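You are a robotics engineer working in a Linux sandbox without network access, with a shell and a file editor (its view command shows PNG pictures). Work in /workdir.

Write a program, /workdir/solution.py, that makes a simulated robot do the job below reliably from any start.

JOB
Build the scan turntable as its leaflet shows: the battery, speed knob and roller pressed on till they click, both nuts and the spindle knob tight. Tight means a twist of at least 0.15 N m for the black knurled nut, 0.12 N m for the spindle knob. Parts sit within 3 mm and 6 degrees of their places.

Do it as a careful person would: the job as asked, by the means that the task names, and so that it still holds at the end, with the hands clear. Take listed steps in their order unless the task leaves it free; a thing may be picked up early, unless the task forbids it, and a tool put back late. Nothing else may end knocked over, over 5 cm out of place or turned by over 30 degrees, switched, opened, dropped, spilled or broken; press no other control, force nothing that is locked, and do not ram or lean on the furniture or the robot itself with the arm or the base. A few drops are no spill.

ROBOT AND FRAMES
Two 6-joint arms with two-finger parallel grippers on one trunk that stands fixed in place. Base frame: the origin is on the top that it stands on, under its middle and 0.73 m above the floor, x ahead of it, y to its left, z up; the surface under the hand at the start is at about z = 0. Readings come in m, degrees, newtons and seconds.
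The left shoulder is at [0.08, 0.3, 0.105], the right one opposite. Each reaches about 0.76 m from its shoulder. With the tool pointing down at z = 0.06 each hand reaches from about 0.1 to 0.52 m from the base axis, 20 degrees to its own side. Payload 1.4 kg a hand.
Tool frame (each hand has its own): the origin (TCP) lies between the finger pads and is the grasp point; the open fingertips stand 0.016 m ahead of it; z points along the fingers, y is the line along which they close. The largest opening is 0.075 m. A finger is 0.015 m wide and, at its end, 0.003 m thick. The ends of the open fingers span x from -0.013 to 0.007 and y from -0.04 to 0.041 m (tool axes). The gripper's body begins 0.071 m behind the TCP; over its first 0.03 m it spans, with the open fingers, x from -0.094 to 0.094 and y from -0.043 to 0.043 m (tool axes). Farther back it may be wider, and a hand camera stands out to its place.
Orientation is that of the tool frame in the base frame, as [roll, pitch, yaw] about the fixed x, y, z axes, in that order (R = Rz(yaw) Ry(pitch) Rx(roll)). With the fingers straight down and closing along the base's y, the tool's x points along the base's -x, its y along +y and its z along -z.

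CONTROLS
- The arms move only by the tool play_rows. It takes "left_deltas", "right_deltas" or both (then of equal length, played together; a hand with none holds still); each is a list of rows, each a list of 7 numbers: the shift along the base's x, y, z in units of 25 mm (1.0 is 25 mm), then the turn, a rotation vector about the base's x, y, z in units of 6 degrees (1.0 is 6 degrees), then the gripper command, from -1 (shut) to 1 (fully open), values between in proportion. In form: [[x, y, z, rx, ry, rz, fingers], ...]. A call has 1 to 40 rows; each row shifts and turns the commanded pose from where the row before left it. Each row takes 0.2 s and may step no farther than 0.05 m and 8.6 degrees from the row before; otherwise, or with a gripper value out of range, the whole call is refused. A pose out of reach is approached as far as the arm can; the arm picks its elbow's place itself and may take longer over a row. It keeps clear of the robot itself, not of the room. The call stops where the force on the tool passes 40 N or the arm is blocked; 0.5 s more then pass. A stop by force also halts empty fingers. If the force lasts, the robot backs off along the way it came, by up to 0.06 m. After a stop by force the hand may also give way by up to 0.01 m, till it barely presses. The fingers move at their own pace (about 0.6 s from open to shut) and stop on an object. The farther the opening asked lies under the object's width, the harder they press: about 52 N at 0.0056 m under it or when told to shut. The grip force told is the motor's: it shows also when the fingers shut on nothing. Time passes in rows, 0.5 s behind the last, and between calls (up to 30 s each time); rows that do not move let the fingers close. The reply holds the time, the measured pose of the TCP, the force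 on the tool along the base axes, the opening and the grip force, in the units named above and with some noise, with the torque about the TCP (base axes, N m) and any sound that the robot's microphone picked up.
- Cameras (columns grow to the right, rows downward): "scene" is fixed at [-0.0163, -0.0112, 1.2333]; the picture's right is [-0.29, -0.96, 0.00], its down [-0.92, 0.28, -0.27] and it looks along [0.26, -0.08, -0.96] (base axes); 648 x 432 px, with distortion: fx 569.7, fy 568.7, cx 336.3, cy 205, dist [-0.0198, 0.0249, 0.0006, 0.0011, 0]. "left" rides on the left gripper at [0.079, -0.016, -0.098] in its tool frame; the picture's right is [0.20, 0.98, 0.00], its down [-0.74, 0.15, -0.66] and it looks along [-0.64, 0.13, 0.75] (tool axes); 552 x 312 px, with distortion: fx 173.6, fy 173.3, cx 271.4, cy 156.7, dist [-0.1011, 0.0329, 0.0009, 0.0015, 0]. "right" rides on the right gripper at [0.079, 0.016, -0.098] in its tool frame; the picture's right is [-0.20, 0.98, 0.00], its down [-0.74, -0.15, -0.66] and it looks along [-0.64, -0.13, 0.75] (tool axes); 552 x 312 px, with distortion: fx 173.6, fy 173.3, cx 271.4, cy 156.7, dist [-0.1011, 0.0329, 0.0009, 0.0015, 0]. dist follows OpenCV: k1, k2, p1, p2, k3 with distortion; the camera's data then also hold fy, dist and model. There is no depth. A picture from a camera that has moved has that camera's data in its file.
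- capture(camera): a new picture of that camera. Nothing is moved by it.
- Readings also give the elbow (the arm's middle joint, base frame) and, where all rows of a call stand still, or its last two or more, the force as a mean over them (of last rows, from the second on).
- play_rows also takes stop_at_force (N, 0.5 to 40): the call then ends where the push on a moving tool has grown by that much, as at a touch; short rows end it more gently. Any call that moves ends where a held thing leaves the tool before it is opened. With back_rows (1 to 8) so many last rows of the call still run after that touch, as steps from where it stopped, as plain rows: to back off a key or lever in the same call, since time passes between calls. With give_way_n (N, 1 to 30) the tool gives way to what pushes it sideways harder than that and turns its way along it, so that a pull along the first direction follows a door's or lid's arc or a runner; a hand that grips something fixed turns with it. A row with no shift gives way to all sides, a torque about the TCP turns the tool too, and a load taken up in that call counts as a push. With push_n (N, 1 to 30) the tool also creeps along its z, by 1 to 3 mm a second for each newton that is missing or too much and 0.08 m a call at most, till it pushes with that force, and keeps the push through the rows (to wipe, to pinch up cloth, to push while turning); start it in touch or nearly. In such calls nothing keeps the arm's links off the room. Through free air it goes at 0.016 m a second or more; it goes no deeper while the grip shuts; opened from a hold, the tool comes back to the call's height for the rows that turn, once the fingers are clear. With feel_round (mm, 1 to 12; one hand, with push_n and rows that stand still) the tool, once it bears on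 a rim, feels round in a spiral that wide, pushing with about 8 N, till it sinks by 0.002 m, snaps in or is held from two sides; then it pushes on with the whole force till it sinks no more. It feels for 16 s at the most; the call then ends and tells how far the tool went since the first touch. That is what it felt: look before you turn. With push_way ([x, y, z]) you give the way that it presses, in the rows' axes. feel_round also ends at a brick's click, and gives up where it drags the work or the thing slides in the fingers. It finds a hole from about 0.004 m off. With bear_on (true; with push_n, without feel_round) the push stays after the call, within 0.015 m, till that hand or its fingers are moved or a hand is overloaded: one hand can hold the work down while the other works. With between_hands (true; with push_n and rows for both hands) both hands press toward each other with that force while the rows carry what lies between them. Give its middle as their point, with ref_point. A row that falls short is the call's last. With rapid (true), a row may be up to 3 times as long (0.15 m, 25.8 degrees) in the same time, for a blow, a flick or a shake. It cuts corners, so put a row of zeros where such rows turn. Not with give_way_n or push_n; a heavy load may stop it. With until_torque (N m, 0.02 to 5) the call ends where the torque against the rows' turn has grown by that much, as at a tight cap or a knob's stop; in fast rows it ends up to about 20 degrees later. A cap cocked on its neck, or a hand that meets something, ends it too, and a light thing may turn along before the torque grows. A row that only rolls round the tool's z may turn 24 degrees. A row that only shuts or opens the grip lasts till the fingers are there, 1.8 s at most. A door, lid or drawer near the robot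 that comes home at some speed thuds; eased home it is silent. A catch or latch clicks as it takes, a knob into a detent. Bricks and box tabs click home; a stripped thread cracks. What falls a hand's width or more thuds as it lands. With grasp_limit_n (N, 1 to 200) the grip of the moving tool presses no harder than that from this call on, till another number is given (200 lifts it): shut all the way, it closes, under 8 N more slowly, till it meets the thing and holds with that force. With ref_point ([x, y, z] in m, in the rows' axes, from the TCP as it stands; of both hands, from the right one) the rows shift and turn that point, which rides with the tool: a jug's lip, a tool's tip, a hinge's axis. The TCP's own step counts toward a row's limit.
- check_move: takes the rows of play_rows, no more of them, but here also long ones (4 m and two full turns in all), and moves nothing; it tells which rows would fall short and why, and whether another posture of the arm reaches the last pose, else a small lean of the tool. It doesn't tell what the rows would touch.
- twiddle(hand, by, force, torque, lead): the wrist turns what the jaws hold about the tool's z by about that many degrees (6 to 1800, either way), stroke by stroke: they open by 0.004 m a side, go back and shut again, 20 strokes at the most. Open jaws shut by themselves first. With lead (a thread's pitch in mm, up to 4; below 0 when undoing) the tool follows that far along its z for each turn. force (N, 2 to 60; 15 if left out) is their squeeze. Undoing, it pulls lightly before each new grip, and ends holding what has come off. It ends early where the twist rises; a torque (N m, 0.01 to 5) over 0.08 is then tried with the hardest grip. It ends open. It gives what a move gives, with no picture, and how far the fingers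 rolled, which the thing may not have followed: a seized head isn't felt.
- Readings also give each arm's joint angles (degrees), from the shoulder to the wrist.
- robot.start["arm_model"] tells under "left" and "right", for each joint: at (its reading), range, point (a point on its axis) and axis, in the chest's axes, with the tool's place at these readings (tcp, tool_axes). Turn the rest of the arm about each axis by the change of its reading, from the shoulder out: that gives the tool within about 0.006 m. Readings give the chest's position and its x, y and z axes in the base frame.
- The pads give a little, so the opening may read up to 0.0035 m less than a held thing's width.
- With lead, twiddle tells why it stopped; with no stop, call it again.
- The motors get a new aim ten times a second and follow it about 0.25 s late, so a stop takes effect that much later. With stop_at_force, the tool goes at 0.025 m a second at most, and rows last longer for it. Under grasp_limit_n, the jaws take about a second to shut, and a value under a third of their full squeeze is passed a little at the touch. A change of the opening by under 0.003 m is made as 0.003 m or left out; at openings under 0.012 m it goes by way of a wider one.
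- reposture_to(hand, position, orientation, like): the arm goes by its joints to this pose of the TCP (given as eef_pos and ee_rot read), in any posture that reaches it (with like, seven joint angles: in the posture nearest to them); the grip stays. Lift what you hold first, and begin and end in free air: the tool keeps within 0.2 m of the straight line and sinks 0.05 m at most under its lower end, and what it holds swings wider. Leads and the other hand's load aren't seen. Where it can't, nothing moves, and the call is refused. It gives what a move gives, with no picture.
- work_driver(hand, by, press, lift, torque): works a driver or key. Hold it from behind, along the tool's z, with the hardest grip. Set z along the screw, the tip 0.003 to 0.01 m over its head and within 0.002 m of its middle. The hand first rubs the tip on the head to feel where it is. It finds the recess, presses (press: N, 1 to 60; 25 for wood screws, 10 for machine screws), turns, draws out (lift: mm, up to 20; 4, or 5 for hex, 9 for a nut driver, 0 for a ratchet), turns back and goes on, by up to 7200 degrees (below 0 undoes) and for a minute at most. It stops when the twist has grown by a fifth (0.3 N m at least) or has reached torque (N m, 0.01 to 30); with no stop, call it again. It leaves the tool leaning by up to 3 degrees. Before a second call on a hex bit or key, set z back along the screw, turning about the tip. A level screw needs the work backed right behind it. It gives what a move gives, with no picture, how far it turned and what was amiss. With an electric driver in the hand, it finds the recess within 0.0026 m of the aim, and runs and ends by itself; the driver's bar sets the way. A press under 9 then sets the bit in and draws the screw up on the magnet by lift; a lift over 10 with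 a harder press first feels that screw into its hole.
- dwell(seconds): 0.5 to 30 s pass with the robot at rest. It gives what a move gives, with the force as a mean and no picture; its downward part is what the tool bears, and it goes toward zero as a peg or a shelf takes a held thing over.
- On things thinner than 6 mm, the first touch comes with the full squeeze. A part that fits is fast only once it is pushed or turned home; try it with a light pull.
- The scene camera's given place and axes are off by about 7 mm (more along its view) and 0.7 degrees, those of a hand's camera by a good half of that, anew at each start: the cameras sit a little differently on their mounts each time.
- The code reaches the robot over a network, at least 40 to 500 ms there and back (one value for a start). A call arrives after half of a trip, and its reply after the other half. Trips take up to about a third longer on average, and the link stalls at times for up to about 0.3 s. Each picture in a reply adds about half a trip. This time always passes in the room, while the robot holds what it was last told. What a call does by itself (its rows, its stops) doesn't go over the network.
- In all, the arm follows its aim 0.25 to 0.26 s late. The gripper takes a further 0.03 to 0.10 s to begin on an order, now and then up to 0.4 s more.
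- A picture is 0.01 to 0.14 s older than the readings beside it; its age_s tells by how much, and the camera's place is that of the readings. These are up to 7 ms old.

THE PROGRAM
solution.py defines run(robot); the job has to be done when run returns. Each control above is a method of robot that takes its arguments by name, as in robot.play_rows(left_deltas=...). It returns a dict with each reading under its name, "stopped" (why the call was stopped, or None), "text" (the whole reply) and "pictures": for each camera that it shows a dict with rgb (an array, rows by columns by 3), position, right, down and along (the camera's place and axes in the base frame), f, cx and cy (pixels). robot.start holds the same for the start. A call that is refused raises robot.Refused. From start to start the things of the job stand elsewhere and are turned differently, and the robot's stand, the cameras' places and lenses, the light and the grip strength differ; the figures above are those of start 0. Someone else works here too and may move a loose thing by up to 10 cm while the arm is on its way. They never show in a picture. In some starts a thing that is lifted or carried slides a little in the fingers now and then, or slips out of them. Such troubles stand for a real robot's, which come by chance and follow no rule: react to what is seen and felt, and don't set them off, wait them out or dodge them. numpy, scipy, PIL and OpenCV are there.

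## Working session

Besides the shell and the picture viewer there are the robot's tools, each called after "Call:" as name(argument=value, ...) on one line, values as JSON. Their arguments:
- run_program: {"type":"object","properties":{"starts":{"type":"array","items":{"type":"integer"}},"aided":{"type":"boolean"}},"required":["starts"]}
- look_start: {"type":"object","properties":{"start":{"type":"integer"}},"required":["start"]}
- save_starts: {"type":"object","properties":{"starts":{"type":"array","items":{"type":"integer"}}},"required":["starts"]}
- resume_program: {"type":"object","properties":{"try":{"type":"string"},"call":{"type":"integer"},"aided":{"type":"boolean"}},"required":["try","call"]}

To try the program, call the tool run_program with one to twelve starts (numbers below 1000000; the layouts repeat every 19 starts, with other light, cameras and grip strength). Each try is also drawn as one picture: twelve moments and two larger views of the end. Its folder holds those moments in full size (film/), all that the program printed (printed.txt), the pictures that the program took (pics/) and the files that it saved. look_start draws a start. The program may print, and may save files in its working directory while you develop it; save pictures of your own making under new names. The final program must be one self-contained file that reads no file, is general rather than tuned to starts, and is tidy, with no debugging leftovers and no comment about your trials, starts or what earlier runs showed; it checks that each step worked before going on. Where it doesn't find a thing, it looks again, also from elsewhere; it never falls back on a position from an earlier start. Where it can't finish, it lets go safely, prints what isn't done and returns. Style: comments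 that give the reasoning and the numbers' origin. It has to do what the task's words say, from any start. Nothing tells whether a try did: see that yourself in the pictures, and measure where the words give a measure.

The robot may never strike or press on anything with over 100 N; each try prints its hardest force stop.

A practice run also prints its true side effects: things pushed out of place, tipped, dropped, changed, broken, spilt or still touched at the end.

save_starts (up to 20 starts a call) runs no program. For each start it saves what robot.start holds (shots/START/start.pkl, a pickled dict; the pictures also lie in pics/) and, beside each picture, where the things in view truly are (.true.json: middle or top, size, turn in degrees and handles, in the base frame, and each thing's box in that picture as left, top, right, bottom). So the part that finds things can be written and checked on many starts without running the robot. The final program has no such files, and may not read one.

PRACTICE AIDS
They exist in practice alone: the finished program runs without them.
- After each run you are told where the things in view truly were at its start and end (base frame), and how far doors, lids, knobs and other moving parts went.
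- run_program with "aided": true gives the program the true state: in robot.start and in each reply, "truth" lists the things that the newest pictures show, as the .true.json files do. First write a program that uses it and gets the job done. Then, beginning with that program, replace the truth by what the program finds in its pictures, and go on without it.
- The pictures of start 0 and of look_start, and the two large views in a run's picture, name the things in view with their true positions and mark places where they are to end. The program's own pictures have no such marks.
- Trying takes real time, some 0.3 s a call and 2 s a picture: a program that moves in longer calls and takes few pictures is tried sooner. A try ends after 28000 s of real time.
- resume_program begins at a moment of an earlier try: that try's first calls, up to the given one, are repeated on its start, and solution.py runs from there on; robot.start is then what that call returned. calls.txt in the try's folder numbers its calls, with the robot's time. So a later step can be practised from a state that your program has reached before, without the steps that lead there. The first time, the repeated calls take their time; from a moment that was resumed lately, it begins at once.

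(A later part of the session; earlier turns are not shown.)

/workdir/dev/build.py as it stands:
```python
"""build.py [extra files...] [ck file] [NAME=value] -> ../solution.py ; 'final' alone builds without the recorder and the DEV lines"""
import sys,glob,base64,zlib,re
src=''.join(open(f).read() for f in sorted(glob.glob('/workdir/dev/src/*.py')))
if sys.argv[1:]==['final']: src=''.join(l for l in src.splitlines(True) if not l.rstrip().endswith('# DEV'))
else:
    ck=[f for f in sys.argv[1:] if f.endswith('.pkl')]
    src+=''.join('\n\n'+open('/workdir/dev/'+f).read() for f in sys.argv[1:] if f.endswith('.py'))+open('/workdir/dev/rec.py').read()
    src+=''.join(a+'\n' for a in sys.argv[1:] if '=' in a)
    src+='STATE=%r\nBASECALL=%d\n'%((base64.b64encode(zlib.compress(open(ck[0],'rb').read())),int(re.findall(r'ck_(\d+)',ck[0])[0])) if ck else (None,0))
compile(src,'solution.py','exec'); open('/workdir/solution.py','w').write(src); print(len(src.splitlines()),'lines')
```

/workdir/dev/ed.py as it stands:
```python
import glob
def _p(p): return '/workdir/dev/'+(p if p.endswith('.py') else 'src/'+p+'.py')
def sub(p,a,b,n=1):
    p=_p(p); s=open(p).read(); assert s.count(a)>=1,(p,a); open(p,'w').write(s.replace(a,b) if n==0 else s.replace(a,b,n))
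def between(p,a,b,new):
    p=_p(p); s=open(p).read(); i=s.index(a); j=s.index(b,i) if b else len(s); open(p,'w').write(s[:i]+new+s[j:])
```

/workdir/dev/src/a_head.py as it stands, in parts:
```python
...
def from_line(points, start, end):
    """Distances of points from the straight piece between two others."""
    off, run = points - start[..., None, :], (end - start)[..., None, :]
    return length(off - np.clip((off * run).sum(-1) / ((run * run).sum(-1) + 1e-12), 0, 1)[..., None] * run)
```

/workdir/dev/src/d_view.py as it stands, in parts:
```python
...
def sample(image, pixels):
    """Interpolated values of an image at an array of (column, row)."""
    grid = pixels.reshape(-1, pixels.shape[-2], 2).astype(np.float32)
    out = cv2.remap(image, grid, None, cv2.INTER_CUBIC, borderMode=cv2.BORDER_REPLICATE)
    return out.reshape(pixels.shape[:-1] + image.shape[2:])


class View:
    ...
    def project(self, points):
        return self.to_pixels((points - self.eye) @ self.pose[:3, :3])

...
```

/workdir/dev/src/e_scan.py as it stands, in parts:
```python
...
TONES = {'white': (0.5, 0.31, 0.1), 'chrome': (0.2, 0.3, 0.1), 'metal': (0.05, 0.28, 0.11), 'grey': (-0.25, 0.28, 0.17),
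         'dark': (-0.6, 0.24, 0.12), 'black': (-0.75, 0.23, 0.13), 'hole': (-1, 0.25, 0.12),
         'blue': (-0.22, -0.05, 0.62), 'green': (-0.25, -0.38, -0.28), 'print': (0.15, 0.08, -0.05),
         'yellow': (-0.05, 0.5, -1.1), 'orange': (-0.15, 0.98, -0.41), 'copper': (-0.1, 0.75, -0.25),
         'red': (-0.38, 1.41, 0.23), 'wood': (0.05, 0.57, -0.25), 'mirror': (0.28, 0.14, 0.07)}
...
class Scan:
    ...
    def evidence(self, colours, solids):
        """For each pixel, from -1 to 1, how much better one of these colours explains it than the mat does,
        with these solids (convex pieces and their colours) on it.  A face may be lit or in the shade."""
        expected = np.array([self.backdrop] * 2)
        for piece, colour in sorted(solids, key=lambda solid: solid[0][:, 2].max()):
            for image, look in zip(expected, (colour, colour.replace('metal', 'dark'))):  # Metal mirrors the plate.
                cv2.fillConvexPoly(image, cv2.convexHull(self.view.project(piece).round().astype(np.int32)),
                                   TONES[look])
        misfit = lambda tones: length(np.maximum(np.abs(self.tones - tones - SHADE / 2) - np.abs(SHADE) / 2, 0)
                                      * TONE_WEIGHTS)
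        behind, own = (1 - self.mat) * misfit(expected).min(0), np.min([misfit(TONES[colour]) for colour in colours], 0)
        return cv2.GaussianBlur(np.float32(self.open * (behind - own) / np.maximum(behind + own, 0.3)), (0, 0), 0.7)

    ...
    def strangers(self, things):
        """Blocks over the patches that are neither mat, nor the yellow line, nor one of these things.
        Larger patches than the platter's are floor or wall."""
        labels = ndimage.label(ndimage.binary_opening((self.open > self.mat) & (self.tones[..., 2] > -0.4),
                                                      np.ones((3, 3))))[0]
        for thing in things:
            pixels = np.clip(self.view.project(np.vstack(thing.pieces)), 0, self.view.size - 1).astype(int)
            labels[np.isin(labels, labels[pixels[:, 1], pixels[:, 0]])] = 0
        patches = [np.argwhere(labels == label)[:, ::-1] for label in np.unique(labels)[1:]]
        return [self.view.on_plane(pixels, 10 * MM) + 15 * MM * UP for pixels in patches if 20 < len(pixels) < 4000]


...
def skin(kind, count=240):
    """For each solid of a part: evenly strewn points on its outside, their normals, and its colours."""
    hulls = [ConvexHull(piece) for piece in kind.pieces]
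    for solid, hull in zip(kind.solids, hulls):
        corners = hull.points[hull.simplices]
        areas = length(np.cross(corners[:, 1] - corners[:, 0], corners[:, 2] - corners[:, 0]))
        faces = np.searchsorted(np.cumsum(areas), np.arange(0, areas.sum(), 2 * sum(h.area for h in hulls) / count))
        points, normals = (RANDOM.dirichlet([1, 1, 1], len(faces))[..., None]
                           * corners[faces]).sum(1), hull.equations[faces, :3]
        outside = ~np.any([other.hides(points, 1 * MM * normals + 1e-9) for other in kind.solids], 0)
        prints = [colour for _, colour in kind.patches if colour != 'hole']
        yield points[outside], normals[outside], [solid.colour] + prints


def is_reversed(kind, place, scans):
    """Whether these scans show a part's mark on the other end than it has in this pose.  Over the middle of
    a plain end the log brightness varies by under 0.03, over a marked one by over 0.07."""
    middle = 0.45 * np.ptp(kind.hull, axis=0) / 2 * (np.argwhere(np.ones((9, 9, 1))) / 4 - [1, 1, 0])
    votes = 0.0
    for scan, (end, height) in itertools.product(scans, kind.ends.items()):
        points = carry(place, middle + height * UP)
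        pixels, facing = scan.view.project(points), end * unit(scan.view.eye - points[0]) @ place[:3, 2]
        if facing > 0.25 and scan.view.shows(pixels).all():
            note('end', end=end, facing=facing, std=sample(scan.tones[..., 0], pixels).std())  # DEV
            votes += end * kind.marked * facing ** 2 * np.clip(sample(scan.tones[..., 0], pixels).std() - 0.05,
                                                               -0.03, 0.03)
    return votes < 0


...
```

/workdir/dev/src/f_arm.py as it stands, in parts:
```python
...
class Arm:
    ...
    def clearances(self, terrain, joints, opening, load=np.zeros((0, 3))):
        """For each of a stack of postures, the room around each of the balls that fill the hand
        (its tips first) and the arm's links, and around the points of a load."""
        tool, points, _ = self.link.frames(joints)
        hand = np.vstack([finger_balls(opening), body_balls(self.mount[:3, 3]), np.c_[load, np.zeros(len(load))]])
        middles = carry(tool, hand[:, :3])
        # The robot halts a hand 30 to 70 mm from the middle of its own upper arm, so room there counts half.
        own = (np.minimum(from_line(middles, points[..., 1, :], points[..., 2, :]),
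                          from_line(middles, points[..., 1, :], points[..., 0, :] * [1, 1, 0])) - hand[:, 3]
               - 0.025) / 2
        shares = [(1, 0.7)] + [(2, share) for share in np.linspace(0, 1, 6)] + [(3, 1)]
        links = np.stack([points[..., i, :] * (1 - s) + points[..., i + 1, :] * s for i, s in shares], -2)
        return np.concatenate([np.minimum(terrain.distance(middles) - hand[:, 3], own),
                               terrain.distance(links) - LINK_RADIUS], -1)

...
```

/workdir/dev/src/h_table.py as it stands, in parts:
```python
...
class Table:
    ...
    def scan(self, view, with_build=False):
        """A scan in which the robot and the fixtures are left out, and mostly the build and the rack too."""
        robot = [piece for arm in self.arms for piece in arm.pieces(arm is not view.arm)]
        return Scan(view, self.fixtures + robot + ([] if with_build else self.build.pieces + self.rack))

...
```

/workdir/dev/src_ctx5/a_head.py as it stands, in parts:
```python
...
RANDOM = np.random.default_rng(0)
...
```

```bash
cd /workdir/dev; cat > /tmp/x.py <<'EOF'
from ed import *
sub('e_scan','''        points, normals = (RANDOM.dirichlet([1, 1, 1], len(faces))[..., None]
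                           * corners[faces]).sum(1), hull.equations[faces, :3]
''','''        points = (RANDOM.dirichlet([1, 1, 1], len(faces))[..., None] * corners[faces]).sum(1)
        normals = hull.equations[faces, :3]
''')
sub('e_scan','''            votes += end * kind.marked * facing ** 2 * np.clip(sample(scan.tones[..., 0], pixels).std() - 0.05,
                                                               -0.03, 0.03)
''','''            markedness = np.clip(sample(scan.tones[..., 0], pixels).std() - 0.05, -0.03, 0.03)
            votes += end * kind.marked * facing ** 2 * markedness
''')
sub('e_scan','''        labels = ndimage.label(ndimage.binary_opening((self.open > self.mat) & (self.tones[..., 2] > -0.4),
                                                      np.ones((3, 3))))[0]
''','''        strange = (self.open > self.mat) & (self.tones[..., 2] > -0.4)
        labels = ndimage.label(ndimage.binary_opening(strange, np.ones((3, 3))))[0]
''')
sub('e_scan','''            for image, look in zip(expected, (colour, colour.replace('metal', 'dark'))):  # Metal mirrors the plate.
                cv2.fillConvexPoly(image, cv2.convexHull(self.view.project(piece).round().astype(np.int32)),
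                                   TONES[look])
''','''            outline = cv2.convexHull(self.view.project(piece).round().astype(np.int32))
            for image, look in zip(expected, (colour, colour.replace('metal', 'dark'))):  # Metal mirrors the plate.
                cv2.fillConvexPoly(image, outline, TONES[look])
''')
sub('f_arm','''        own = (np.minimum(from_line(middles, points[..., 1, :], points[..., 2, :]),
                          from_line(middles, points[..., 1, :], points[..., 0, :] * [1, 1, 0])) - hand[:, 3]
               - 0.025) / 2
''','''        apart = np.minimum(from_line(middles, points[..., 1, :], points[..., 2, :]),
                           from_line(middles, points[..., 1, :], points[..., 0, :] * [1, 1, 0]))
        own = (apart - hand[:, 3] - 0.025) / 2
''')
EOF
PYTHONPATH=. python /tmp/x.py; python wrap.py; cat src/b_shapes.py src/c_kit.py src/d_view.py | awk 'length>0' | sed -n 1,460p
```

```text
# ---------------------------------------------------------------------------
# Shapes.  A thing's frame has its origin in the middle of its foot, z up.
# Solids are given in mm.  An edge's sign tells which side of it is brighter
# (+1 outside, -1 inside, 0 either).
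# ---------------------------------------------------------------------------
def circle_edge(x, y, radius, z, sign, pitch):
    angle = np.linspace(0, 2 * np.pi, max(8, 4 * round(np.pi / 2 * radius / pitch)), endpoint=False)
    c, s, zero = np.cos(angle), np.sin(angle), 0 * angle
    return np.c_[x + radius * c, y + radius * s, zero + z, -s, c, zero, zero + sign]
def line_edge(start, end, sign, pitch):
    """Rows of point, direction and sign along a straight edge."""
    start, run = np.array(start), np.subtract(end, start)
    count = max(1, round(length(run) / pitch))
    share = (np.arange(count)[:, None] + 0.5) / count
    return np.c_[start + share * run, np.tile(np.r_[unit(run), sign], (count, 1))]
def slab_span(start, run, low, high):
    """Where along rays they enter and leave the space between two parallel planes."""
    a, b = (low - start) / run, (high - start) / run
    return np.minimum(a, b), np.maximum(a, b)
SKIN = 0.4 * MM  # Solids are shrunk by this for sight lines, so that they don't hide their own edges.
class Cylinder:
    def __init__(self, radius, low, high, colour, at=(0, 0), sign=0):
        self.radius, self.low, self.high = radius * MM, low * MM, high * MM
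        self.at, self.colour, self.sign = np.array(at) * MM, colour, sign
    def hides(self, points, run):
        enter, leave = slab_span(points[:, 2], run[:, 2], self.low + SKIN, self.high - SKIN)
        enter, leave = np.maximum(enter, 0), np.minimum(leave, 1)
        off, flat = points[:, :2] - self.at, run[:, :2]
        nearest = np.clip(-(off * flat).sum(1) / (flat * flat).sum(1), enter, leave)
        return (enter < leave) & (length(off + nearest[:, None] * flat) < self.radius - SKIN)
    def edges(self, eye, pitch):
        out = [circle_edge(*self.at, self.radius, self.high, self.sign, pitch),
               circle_edge(*self.at, self.radius, self.low, 0, pitch)]
        way = eye[:2] - self.at
        half = np.arccos(min(1, self.radius / length(way)))
        for angle in np.arctan2(way[1], way[0]) + np.array([-half, half]):
            foot = self.at + self.radius * np.array([np.cos(angle), np.sin(angle)])
            out.append(line_edge([*foot, self.low], [*foot, self.high], 0, pitch))
        return out
    def surface(self, pitch):
        levels = np.linspace(self.low, self.high, 2 + int((self.high - self.low) / (3 * pitch)))
        return np.vstack([circle_edge(*self.at, self.radius, z, 0, pitch)[:, :3] for z in levels])
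class Box:
    def __init__(self, size, low, high, colour, sign=0):
        self.low_corner, self.high_corner = np.r_[-np.array(size) / 2, low] * MM, np.r_[np.array(size) / 2, high] * MM
        self.colour, self.sign = colour, sign
    def hides(self, points, run):
        enter, leave = slab_span(points, run, self.low_corner + SKIN, self.high_corner - SKIN)
        return np.maximum(enter.max(1), 0) < np.minimum(leave.min(1), 1)
    def edges(self, eye, pitch):
        """With a sign, only the outline is given: between its own faces the contrast is poor."""
        (x0, y0, z0), (x1, y1, z1) = self.low_corner, self.high_corner
        corners = np.array([[x0, y0], [x1, y0], [x1, y1], [x0, y1]])
        out = []
        for a, b in zip(corners, np.roll(corners, -1, 0)):
            facing = (eye[:2] - a) @ [b[1] - a[1], a[0] - b[0]] > 0
            if facing:
                out.append(line_edge([*a, z0], [*b, z0], self.sign, pitch))
            if not (facing and self.sign):
                out.append(line_edge([*a, z1], [*b, z1], self.sign, pitch))
            out.append(line_edge([*a, z0], [*a, z1], 0, pitch))
        return out
    def surface(self, pitch):
        axes = [np.linspace(a, b, 2 + int((b - a) / (2 * pitch))) for a, b in zip(self.low_corner, self.high_corner)]
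        grid = np.stack(np.meshgrid(*axes, indexing='ij'), -1)
        return np.vstack([side.reshape(-1, 3) for side in (grid[0], grid[-1], grid[:, 0], grid[:, -1])])
class Ball:
    def __init__(self, radius, z, colour):
        self.radius, self.middle, self.colour = radius * MM, z * MM * UP, colour
    def hides(self, points, run):
        off = points - self.middle
        nearest = np.clip(-(off * run).sum(1) / (run * run).sum(1), 0, 1)
        return length(off + nearest[:, None] * run) < self.radius - SKIN
    def edges(self, eye, pitch):
        way = unit(eye - self.middle)
        across = unit(np.cross(UP + 1e-6, way))
        axes = np.array([across, np.cross(way, across), way])
        rim = circle_edge(0, 0, self.radius, 0, 0, pitch)
        return [np.c_[rim[:, :3] @ axes + self.middle, rim[:, 3:6] @ axes, rim[:, 6]]]
    def surface(self, pitch):
        angles = np.arange(pitch / 2, np.pi * self.radius, pitch) / self.radius
        return np.vstack([circle_edge(0, 0, self.radius * np.sin(a), self.radius * np.cos(a), 0, pitch)[:, :3]
                          for a in angles]) + self.middle
class Shape:
    """Solids, and the edges of holes and rims on their tops: rings (x, y, radius, z, sign) and
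    frames (x, y, length, width, z, sign).  `patches` are flat solids that only lend their colour."""
    def __init__(self, solids, rings=(), frames=(), patches=(), pitch=1.5):
        self.solids, self.pitch = solids, pitch * MM
        holes = [Cylinder(radius, z, z, 'hole', (x, y)) for x, y, radius, z, sign in rings if sign > 0]
        self.patches = [(patch.surface(4 * MM), patch.colour) for patch in [*patches, *holes]]
        self.marks = [circle_edge(*np.multiply(ring[:4], MM), ring[4], self.pitch) for ring in rings]
        for x, y, a, b, z, sign in frames:
            corners = (np.array([[-a, -b, 0], [a, -b, 0], [a, b, 0], [-a, b, 0]]) / 2 + [x, y, z]) * MM
            self.marks += [line_edge(p, q, sign, self.pitch) for p, q in zip(corners, np.roll(corners, -1, 0))]
        self.pieces = [solid.surface(4 * MM) for solid in solids]  # Points on each solid's sides.
        self.hull = np.vstack(self.pieces)
        self.height = self.hull[:, 2].max()
        self.radius = length(self.hull[:, :2]).max()
        self.middle = UP * self.height / 2
    def hides(self, points, eye):
        run = eye - points
        run = np.where(np.abs(run) < 1e-9, 1e-9, run)
        return np.any([solid.hides(points, run) for solid in self.solids], 0)
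    def edges(self, eye):
        """The edge points that can be seen from `eye`.  A side that mirrors its surroundings shows none."""
        plain = [solid for solid in self.solids if solid.colour != 'mirror']
        rows = np.vstack(self.marks + [edge for solid in plain for edge in solid.edges(eye, self.pitch)])
        return rows[~self.hides(rows[:, :3], eye)]
class Thing:
    """A shape that stands somewhere."""
    def __init__(self, shape, place):
        self.shape, self.pose = shape, place
    @property
    def pieces(self):
        return [carry(self.pose, piece) for piece in self.shape.pieces]
    def hides(self, points, eye):
        back = inverse(self.pose)
        return self.shape.hides(carry(back, points), carry(back, eye[None])[0])
    def edges(self, eye):
        rows = self.shape.edges(carry(inverse(self.pose), eye[None])[0])
        return np.c_[carry(self.pose, rows[:, :3]), rows[:, 3:6] @ self.pose[:3, :3].T, rows[:, 6]]
class Assembly:
    """Several things that are seen as one shape."""
    def __init__(self, things):
        self.things = list(things)
    @property
    def pieces(self):
        return [piece for thing in self.things for piece in thing.pieces]
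    def hides(self, points, eye):
        return np.any([thing.hides(points, eye) for thing in self.things], 0)
    def edges(self, eye):
        rows = np.vstack([thing.edges(eye) for thing in self.things])
        return rows[~self.hides(rows[:, :3], eye)]
# ---------------------------------------------------------------------------
# The kit.  Sizes were measured by fitting these shapes to close pictures from all sides.
# ---------------------------------------------------------------------------
def thirds(radius, middle=0.0):
    return [(middle + radius * np.cos(a), radius * np.sin(a)) for a in np.radians([0, 120, 240])]
# Places on the base plate, whose x runs from the battery's end to the turntable's (mm).
FRAME, PINS, MOTOR_RING, AXLE, SPINDLE = (-88.6, 38), (-88.8, -34.5), (-29.6, 0), (1.2, 0), (52, 0)
STUDS = [(-29.6, -43.1), (-29.6, 43.1)]
POST_RINGS = thirds(48.2, SPINDLE[0])
PLATE = 13.5
def stepped_pin(at, *steps):
    """A pin on the plate, from the radius and the top of each of its steps."""
    lows = [PLATE] + [top for _, top in steps]
    return [Cylinder(radius, low, top, 'metal', at=at) for (radius, top), low in zip(steps, lows)]
BASE = Shape(
    [Box((250, 140), 2.7, PLATE, 'dark', sign=1), Cylinder(17.3, PLATE, 25.2, 'metal', at=MOTOR_RING, sign=-1)]
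    + [Cylinder(2.2, PLATE, 21, 'yellow', at=(PINS[0] + x, PINS[1]), sign=-1) for x in (-14, 14)]
    + [Cylinder(13.3, PLATE, 25.1, 'metal', at=at, sign=-1) for at in POST_RINGS]
    + [solid for at in STUDS for solid in stepped_pin(at, (6.4, 58), (2.7, 76.8))]
    + stepped_pin(AXLE, (6.7, 43.4), (3.9, 61.3)) + stepped_pin(SPINDLE, (9.1, 43.6), (5, 87.6), (2.4, 97.2)),
    rings=[(*MOTOR_RING, 14.1, 25.2, 1)] + [(*at, 9.3, 25.1, 1) for at in POST_RINGS],
    frames=[(*FRAME, 61.2, 39.5, 18.7, -1), (*FRAME, 53.4, 31.9, 18.7, 1)], pitch=3)
class Kind(Shape):
    """A kind of part.  It is gripped `level` above its foot, across one of its `widths` (along
    its y and, if there are two, along its x), or anyhow if the grip is `round`.  Turned by
    `period` degrees it is the same.  Some have much the same outline upside down (`flip`), and only a bore,
    a print or a ball on the `marked` end (-1 for the foot, 1 for the top) tells the difference."""
    def __init__(self, name, solids, level, widths, round=True, period=15, marked=0, **marks):
        super().__init__(solids, **marks)
        self.marked, self.ends = marked, {-1: self.pieces[0][:, 2].min(), 1: self.pieces[0][:, 2].max()}
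        self.flip = pose(sum(self.ends.values()) * UP, about(1, np.pi))
        self.name, self.level, self.period = name, level * MM, period
        self.grips = {yaw: widths[0] * MM for yaw in range(0, 360, 15)} if round else {
            yaw + half: width * MM for yaw, width in zip((0, 90), widths) for half in (0, 180) if width}
        # The turns in which it is looked for; a long thing takes finer ones.
        self.upright = standing(0, 0, np.arange(0, period, 15 if self.radius > 0.04 else 30) * DEG)
        # The lines about which it may tip over, and the postures in which it stays; a flat part doesn't stay on edge.
        self.sides = range(0, period, 30 if round else 90)
        lying = [min((self.resting(yaw, lean) for lean in range(84, 97)),
                     key=lambda rest: carry(rest, self.middle[None])[0, 2]) for yaw in self.sides]
        self.rests = [np.eye(4)] + lying * bool(self.height > 0.6 * np.ptp(self.hull[:, :2], axis=0).min())
        # The leans from which it safely falls back on its foot.
        topples = np.arctan2(np.ptp(self.pieces[0][:, :2], axis=0).min(), self.height) / DEG
        self.tips = [lean for lean in range(-30, 31, 15) if abs(lean) <= max(0, topples - 18)]
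    def resting(self, yaw, lean):
        """The part on the table, tipped by `lean` about the line along which grips of this yaw close."""
        rotation = about(1, lean * DEG) @ about(2, -yaw * DEG)
        return pose(-(rotation @ self.middle) * [1, 1, 0] - (self.hull @ rotation[2]).min() * UP, rotation)
CONTROLLER = Kind('speed controller', [Box((45.7, 35.6), 0.6, 17.5, 'blue'), Cylinder(5.7, 17.5, 20.4, 'metal'),
                                       Cylinder(2.8, 20.4, 30.3, 'metal')], 12.5, (36, 46), round=False, period=180)
BATTERY = Kind('battery', [Box((51.4, 29.4), 0.8, 19, 'green')], 15.5, (30, 52), round=False, period=180, marked=1,
               patches=[Box((42, 15), 19, 19, 'print')])
MOTOR = Kind('motor', [Cylinder(13.1, 0, 12.1, 'mirror'), Cylinder(13.2, 12.1, 23.3, 'copper'),
                       Cylinder(13.2, 23.3, 26.5, 'metal'), Cylinder(1.9, 26.5, 37.9, 'metal')], 24, (26,))
SPEED_KNOB = Kind('speed knob', [Cylinder(9.8, 0.5, 14.5, 'white')], 9, (20,), marked=-1)
ROLLER = Kind('roller', [Cylinder(7.9, 0.4, 11.8, 'orange')], 9, (16,), marked=-1)
IDLER = Kind('idler', [Cylinder(22.2, 0.8, 11.8, 'black')], 9, (44,),
             rings=[(0, 0, 17.3, 11.8, -1), (0, 0, 5, 11.8, 1)], patches=[Cylinder(17.3, 11.8, 11.8, 'yellow')])
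DRUM = Kind('drum', [Cylinder(28.2, 1, 12.1, 'white'), Cylinder(16.1, 12.1, 22.1, 'white')], 20.5, (32,),
            rings=[(0, 0, 5.6, 22.1, 1)])
POST = Kind('ball post', [Cylinder(8.85, 0.3, 44.1, 'dark'), Ball(5.45, 46.9, 'chrome')], 33, (18,), marked=1)
BRIDGE = Kind('bridge', [Box((25.8, 110.3), 0, 10.1, 'red')], 8.5, (0, 26), round=False, period=180,
              rings=[(0, y, 4.1, 10.1, 1) for _, y in STUDS])
NUT = Kind('nut', [Cylinder(7, 0, 4, 'black'), Cylinder(10.9, 4, 15.8, 'black')], 12, (22,),
           rings=[(0, 0, 3.1, 15.8, 1)])
BOSSES = thirds(48)
PLATTER = Kind('platter', [Cylinder(64, 0.5, 6, 'grey'), Cylinder(15, 6, 22, 'grey')]
               + [Cylinder(7.8, 6, 15.3, 'grey', at=at) for at in BOSSES], 17.5, (30,), period=120,
               rings=[(0, 0, 5.6, 22, 1)] + [(*at, 4.3, 15.3, 1) for at in BOSSES])
SPINDLE_KNOB = Kind('spindle knob', [Cylinder(16.7, 0.5, 14, 'mirror'), Cylinder(16.5, 14, 15, 'metal')], 9, (33,),
                    marked=-1)
PEG = Kind('marker peg', [Cylinder(3.8, 0.2, 9, 'blue'), Cylinder(6.25, 9, 31, 'blue'), Ball(7.75, 36.1, 'white')],
           27, (15,))
class Step:
    """A part and its place, `at` (mm) on the base or on the part that is its `host`.  Heights are
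    of the part's foot above the table: it meets nothing above `top`, is reckoned at `rim` when it
    bears on the pin or the hole's mouth, goes in from up to `play` off, and ends at `seat`.  Some
    go in by only a short `lead` before they have to be pressed or screwed."""
    def __init__(self, kind, at, top, rim, seat, play, finish=None, host=None, lead=0):
        self.kind, self.at, self.finish, self.host = kind, np.array(at) * MM, finish, host
        self.top, self.rim, self.seat, self.play, self.lead = np.array([top, rim, seat, play, lead]) * MM
# The leaflet's steps, in its order.
STEPS = [Step(CONTROLLER, PINS, 22, 21.2, 14, 0.9),
         Step(BATTERY, FRAME, 20.5, 18.6, 14, 1.3, 'click', lead=3),
         Step(MOTOR, MOTOR_RING, 26.5, 25.2, 14, 1.5),
         Step(SPEED_KNOB, (0, 0), 45, 44, 35, 0.9, 'click', CONTROLLER),
         Step(ROLLER, (0, 0), 53.5, 53.0, 44, 0.9, 'click', MOTOR),
         Step(IDLER, AXLE, 61.5, 60.4, 44, 1.1),
         Step(DRUM, SPINDLE, 97, 87, 44, 1.3),
         *[Step(POST, at, 26.5, 25.1, 14, 1.2) for at in POST_RINGS],
         Step(BRIDGE, MOTOR_RING, 77, 75.8, 58, 1.5),
         *[Step(NUT, at, 77, 76.3, 68, 1.5, 'screw', lead=2.8) for at in STUDS],
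         Step(PLATTER, SPINDLE, 97, 87, 66, 1.3),
         Step(SPINDLE_KNOB, SPINDLE, 97, 96.7, 89.5, 1.5, 'screw', lead=2),
         *[Step(PEG, at, 82.5, 81.2, 72, 1.0, host=PLATTER) for at in BOSSES]]
KINDS = list(dict.fromkeys(step.kind for step in STEPS))
# ---------------------------------------------------------------------------
# Pictures, and fitting a shape's edges to one.
# ---------------------------------------------------------------------------
def sample(image, pixels):
    """Interpolated values of an image at an array of (column, row)."""
    grid = pixels.reshape(-1, pixels.shape[-2], 2).astype(np.float32)
    out = cv2.remap(image, grid, None, cv2.INTER_CUBIC, borderMode=cv2.BORDER_REPLICATE)
    return out.reshape(pixels.shape[:-1] + image.shape[2:])
class View:
    """A picture with its camera.  `pose` is the best guess of where the camera truly was, and
    `blind` marks the pixels in which the robot is in the way."""
    def __init__(self, picture):
        self.rgb = np.asarray(picture['rgb'], np.float32)
        left, _, right = np.linalg.svd(np.array([picture[k] for k in ('right', 'down', 'along')], float).T)
        self.told = self.pose = pose(picture['position'], left @ right)
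        self.focus = np.array([picture['f'], picture.get('fy', picture['f'])])
        self.centre = np.array([picture['cx'], picture['cy']])
        self.dist = np.array(picture.get('dist', np.zeros(5)), float)
        self.size = np.array(self.rgb.shape[1::-1])
        self.blind = np.zeros(self.rgb.shape[:2], np.uint8)
        self.arm = self.joints = None  # Of a hand's camera.
    @property
    def eye(self):
        return self.pose[:3, 3]
    def to_pixels(self, local):
        """Pixels of points in the camera's frame (OpenCV's lens model)."""
        x, y = (local[..., i] / np.maximum(local[..., 2], MM) for i in (0, 1))
        k1, k2, p1, p2, k3 = self.dist
        r2 = np.minimum(x * x + y * y, 4)  # Beyond the picture's corners the polynomial means nothing.
        gain = 1 + r2 * (k1 + r2 * (k2 + r2 * k3))
        bent = [x * gain + 2 * p1 * x * y + p2 * (r2 + 2 * x * x), y * gain + p1 * (r2 + 2 * y * y) + 2 * p2 * x * y]
        return np.stack(bent, -1) * self.focus + self.centre
    def project(self, points):
        return self.to_pixels((points - self.eye) @ self.pose[:3, :3])
    def on_plane(self, pixels, z=0.0):
        """Where the pixels' sight lines meet a level plane (far away, if they don't)."""
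        pixels = np.asarray(pixels, float)
        matrix = np.array([[self.focus[0], 0, self.centre[0]], [0, self.focus[1], self.centre[1]], [0, 0, 1]])
        flat = cv2.undistortPointsIter(pixels.reshape(-1, 1, 2), matrix, self.dist, None, None, (3, 20, 1e-6))
        rays = np.c_[flat[:, 0], np.ones(len(flat))] @ self.pose[:3, :3].T
        points = self.eye + rays * ((z - self.eye[2]) / np.minimum(rays[:, 2:], -1e-3))
        return points.reshape(pixels.shape[:-1] + (3,))
    def shows(self, pixels, border=3):
        inside = ((pixels >= border) & (pixels < self.size - 1 - border)).all(-1)
        whole = np.clip(pixels + 0.5, 0, self.size - 1).astype(int)
        return inside & (self.blind[whole[..., 1], whole[..., 0]] == 0)
    def blank(self, points, margin):
        """Marks the convex hull of these points, widened by `margin` pixels, as blind."""
        local = (points - self.eye) @ self.pose[:3, :3]
        pixels = self.to_pixels(local[local[:, 2] > 10 * MM])
        if len(pixels) > 2:
            hull = cv2.convexHull(np.clip(pixels, -5000, 5000).round().astype(np.int32))
            cv2.fillConvexPoly(self.blind, hull, 1)
            cv2.polylines(self.blind, [hull], True, 1, 2 * margin)
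    def edge_marks(self, shape, place, others=()):
        """The shape's edge points that show here: world points, their pixels, the edges' normals
        in the picture (pointing outward where the edge has a sign), and the signs."""
        rows = Thing(shape, place).edges(self.eye)
        points, ways = rows[:, :3], rows[:, 3:6]
        pixels = self.project(points)
        seen = self.shows(pixels)
        for other in others:
            seen[seen] = ~other.hides(points[seen], self.eye)
        points, pixels, ways = points[seen], pixels[seen], ways[seen]
        along = unit(self.project(points + 0.1 * MM * ways) - pixels)
        return points, pixels, along[:, ::-1] * [-1, 1], rows[seen, 6]
    def edge_profiles(self, pixels, normals, signs, reach):
        """Strength of the colour step across each mark, at offsets of up to `reach` pixels, and
        the local brightness, against which a step is weighed."""
        offsets = np.arange(-reach - 1, reach + 1.1, 0.5)
        line = pixels[:, None] + offsets[:, None] * normals[:, None]
        along = (normals[:, ::-1] * [-1, 1])[:, None]
        colours = sum(sample(self.rgb, line + k * along) for k in (-1, 0, 1)) / 3
        step = (colours[:, 4:] - colours[:, :-4]) / 2
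        strength = np.where(signs[:, None] == 0, np.sqrt((step * step).mean(2)),
                            np.maximum(signs[:, None] * step.mean(2), 0))
        return offsets[2:-2], strength, colours[:, 2:-2].mean(2) + 40
    def nearest_edges(self, pixels, normals, signs, reach):
        """For each mark the offset of the likeliest edge, and a weight from 0 to 1 for its clarity."""
        offsets, strength, level = self.edge_profiles(pixels, normals, signs, reach)
        before, here, after = strength[:, :-2], strength[:, 1:-1], strength[:, 2:]
        contrast = np.where((here >= before) & (here > after), here / level[:, 1:-1], 0)
        best = np.argmax(np.sqrt(contrast) * np.exp(-(offsets[1:-1] / reach) ** 2), 1)
        before, here, after, contrast = (a[np.arange(len(best)), best] for a in (before, here, after, contrast))
        vertex = 0.5 * (before - after) / np.minimum(before - 2 * here + after, -1e-6)
        # The grain of the pictures alone gives contrasts of about 0.015.
        return offsets[best + 1] + 0.5 * np.clip(vertex, -1, 1), np.clip((contrast - 0.015) / 0.05, 0, 1)
    def pixel_rates(self, points, normals):
        """Pixels that each mark moves along its normal for a metre of shift in x, y and z."""
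        moved = self.project(points + 0.01 * MM * np.eye(3)[:, None]) - self.project(points)
        return (moved * normals).sum(2).T / (0.01 * MM)
class Fit:
    """Pose of a shape as one view shows it.  `doubt` is the covariance of the guess (of a step
    about the shape's origin).  Gives `pose`, `info` (inverse covariance from the picture alone),
    `count` (edge points in view) and `match` (the share of them that lie on an edge)."""
    def __init__(self, view, shape, guess, doubt, others=(), reaches=(4, 3, 2, 2), start=None):
        self.pose, self.doubt = guess if start is None else start, doubt
        self.info, self.count, self.match = np.zeros((6, 6)), 0, 0.0
        prior = np.linalg.inv(doubt)
        for reach in reaches:
            points, pixels, normals, signs = view.edge_marks(shape, self.pose, others)
            self.count = len(points)
            if self.count < 10:
                self.match = 0.0
                return
            offsets, clarity = view.nearest_edges(pixels, normals, signs, reach)
            rates = view.pixel_rates(points, normals)
            rates = np.c_[rates, np.cross(points - self.pose[:3, 3], rates)]
            # Neighbouring marks share their errors: all together count like 60 of 0.35 pixels each.
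            worth = clarity * np.where(signs == 0, 0.6, 1) / (0.35 ** 2 * max(2, self.count / 60))
            away, step = gap(self.pose, guess), np.zeros(6)
            for scale in reach * np.array([1, 0.5, 0.33, 0.25, 0.25]):
                weights = worth / (1 + ((offsets - rates @ step) / scale) ** 2)
                self.info = rates.T @ (weights[:, None] * rates)
                step = np.linalg.solve(self.info + prior, rates.T @ (weights * offsets) - prior @ away)
            self.pose = nudged(self.pose, step)
            self.match = np.mean(np.minimum(2 * clarity, 1) * (np.abs(offsets - rates @ step) < 0.9))
        self.doubt = np.linalg.inv(self.info + prior)
def edge_scores(view, shape, guess, places, others=(), blur=1.0):
    """How well the shape's edges lie on the picture's, for each of a stack of poses near a guess."""
    points, _, normals, signs = view.edge_marks(shape, guess, others)
    if len(points) < 10:
        return np.zeros(len(places))
    soft = np.log(cv2.GaussianBlur(view.rgb, (0, 0), blur) + 40)
    slopes = [cv2.Sobel(soft, -1, 1 - k, k) * (view.blind == 0)[..., None].astype(np.float32) / 8 for k in (0, 1)]
    keep = slice(None, None, 1 + len(points) // 400)
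    points, normals, signs = carry(inverse(guess), points[keep]), normals[keep].astype(np.float32), signs[keep]
    scores = []
    for batch in np.array_split(places, 1 + len(places) // 500):
        pixels = view.project(carry(batch, points)).astype(np.float32)
        step = sum(cv2.remap(slopes[k], pixels, None, cv2.INTER_LINEAR) * normals[:, k, None] for k in (0, 1))
        value = np.where(signs == 0, 0.6 * np.sqrt((step * step).mean(2)), signs * step.mean(2))
        scores.append(np.clip(value * (1 + blur) / 0.12, -0.5, 1).mean(1))
    return np.concatenate(scores)
def search_fit(view, shape, guess, doubt, others=()):
    """A Fit from a guess that may be many pixels off: poses are drawn at random from the doubt,
    and then again more narrowly around the best of them."""
    draw = lambda count: RANDOM.multivariate_normal(np.zeros(6), doubt, count)
    rough = view.project(nudged(guess, draw(50))[:, :3, 3]).std(0).max()
    steps, width = 1.2 * draw(int(np.clip(12 * rough ** 2, 300, 5000))), min(0.5, 3 / rough)
    for blur, kept in (1.8, 24), (1.4, 12), (1.0, 3):
        steps = steps[np.argsort(-edge_scores(view, shape, guess, nudged(guess, steps), others, blur))[:kept]]
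        if kept > 3:
            steps, width = np.vstack([steps, steps.repeat(40, 0) + width * draw(40 * kept)]), width * 0.6
    return max((Fit(view, shape, guess, doubt, others, start=nudged(guess, step)) for step in steps),
               key=lambda fit: fit.match)
```

```bash
cd /workdir/dev; python build.py y1.py TRIES=12; python mock.py 3 9 2>&1 | tail -12; python build.py final; python lint.py; awk 'length>120' ../solution.py | wc -l; wc -l ../solution.py; grep -n "note(\|say(\|DEV\|truth" ../solution.py | head
```

```text
2759 lines
== start 3
54 ller l p2 m90; 81 tery l p3; 106 otor r p2 m90; 130 knob l p2; 156 ller r p2; 181 dler l p2 m90; 205 drum r p2 m90; 233 post r p2 m90; 257 post r p2 m90; 281 post r p2 m90; 305 idge l p2 m90; 329 nut r p3 s18 T0.55; 456 nut r p3 s18 T0.55; 583 tter r p2 m90; 608 knob r p3 s18 T0.55; 735  peg r p2 q-0.0 m90; 763  peg r p2 q-0.0 m90; 791  peg r p2 q-0.0 m90; wall 13 calls 821 sim 0
== start 9
54 ller l p2 m90; 81 tery l p3; 106 otor r p2 m90; 130 knob l p2; 155 ller l p2; [191 0] route lacks 9
180 dler l p2 m90; 204 drum l p2 m90; 229 post r p2 m90; 253 post r p2 m90; 277 post r p2 m90; 301 idge l p2 m90; 325 nut r p3 s18 T0.55; 452 nut r p3 s25 T0.55; 622 tter r p2 m90; 647 knob r p3 s18 T0.55; [774 0] route lacks 5
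774  peg r p2 q0.0 m90; 802  peg r p2 q0.0 m90; 830  peg l p2 q0.0 m90; wall 13 calls 861 sim 0
2658 lines
once: []
attrs never read: []
unused in edges {'eye'}
undefined: set()
lines 2658 >120: 0 >130: 0 max 120
0
2658 ../solution.py
```

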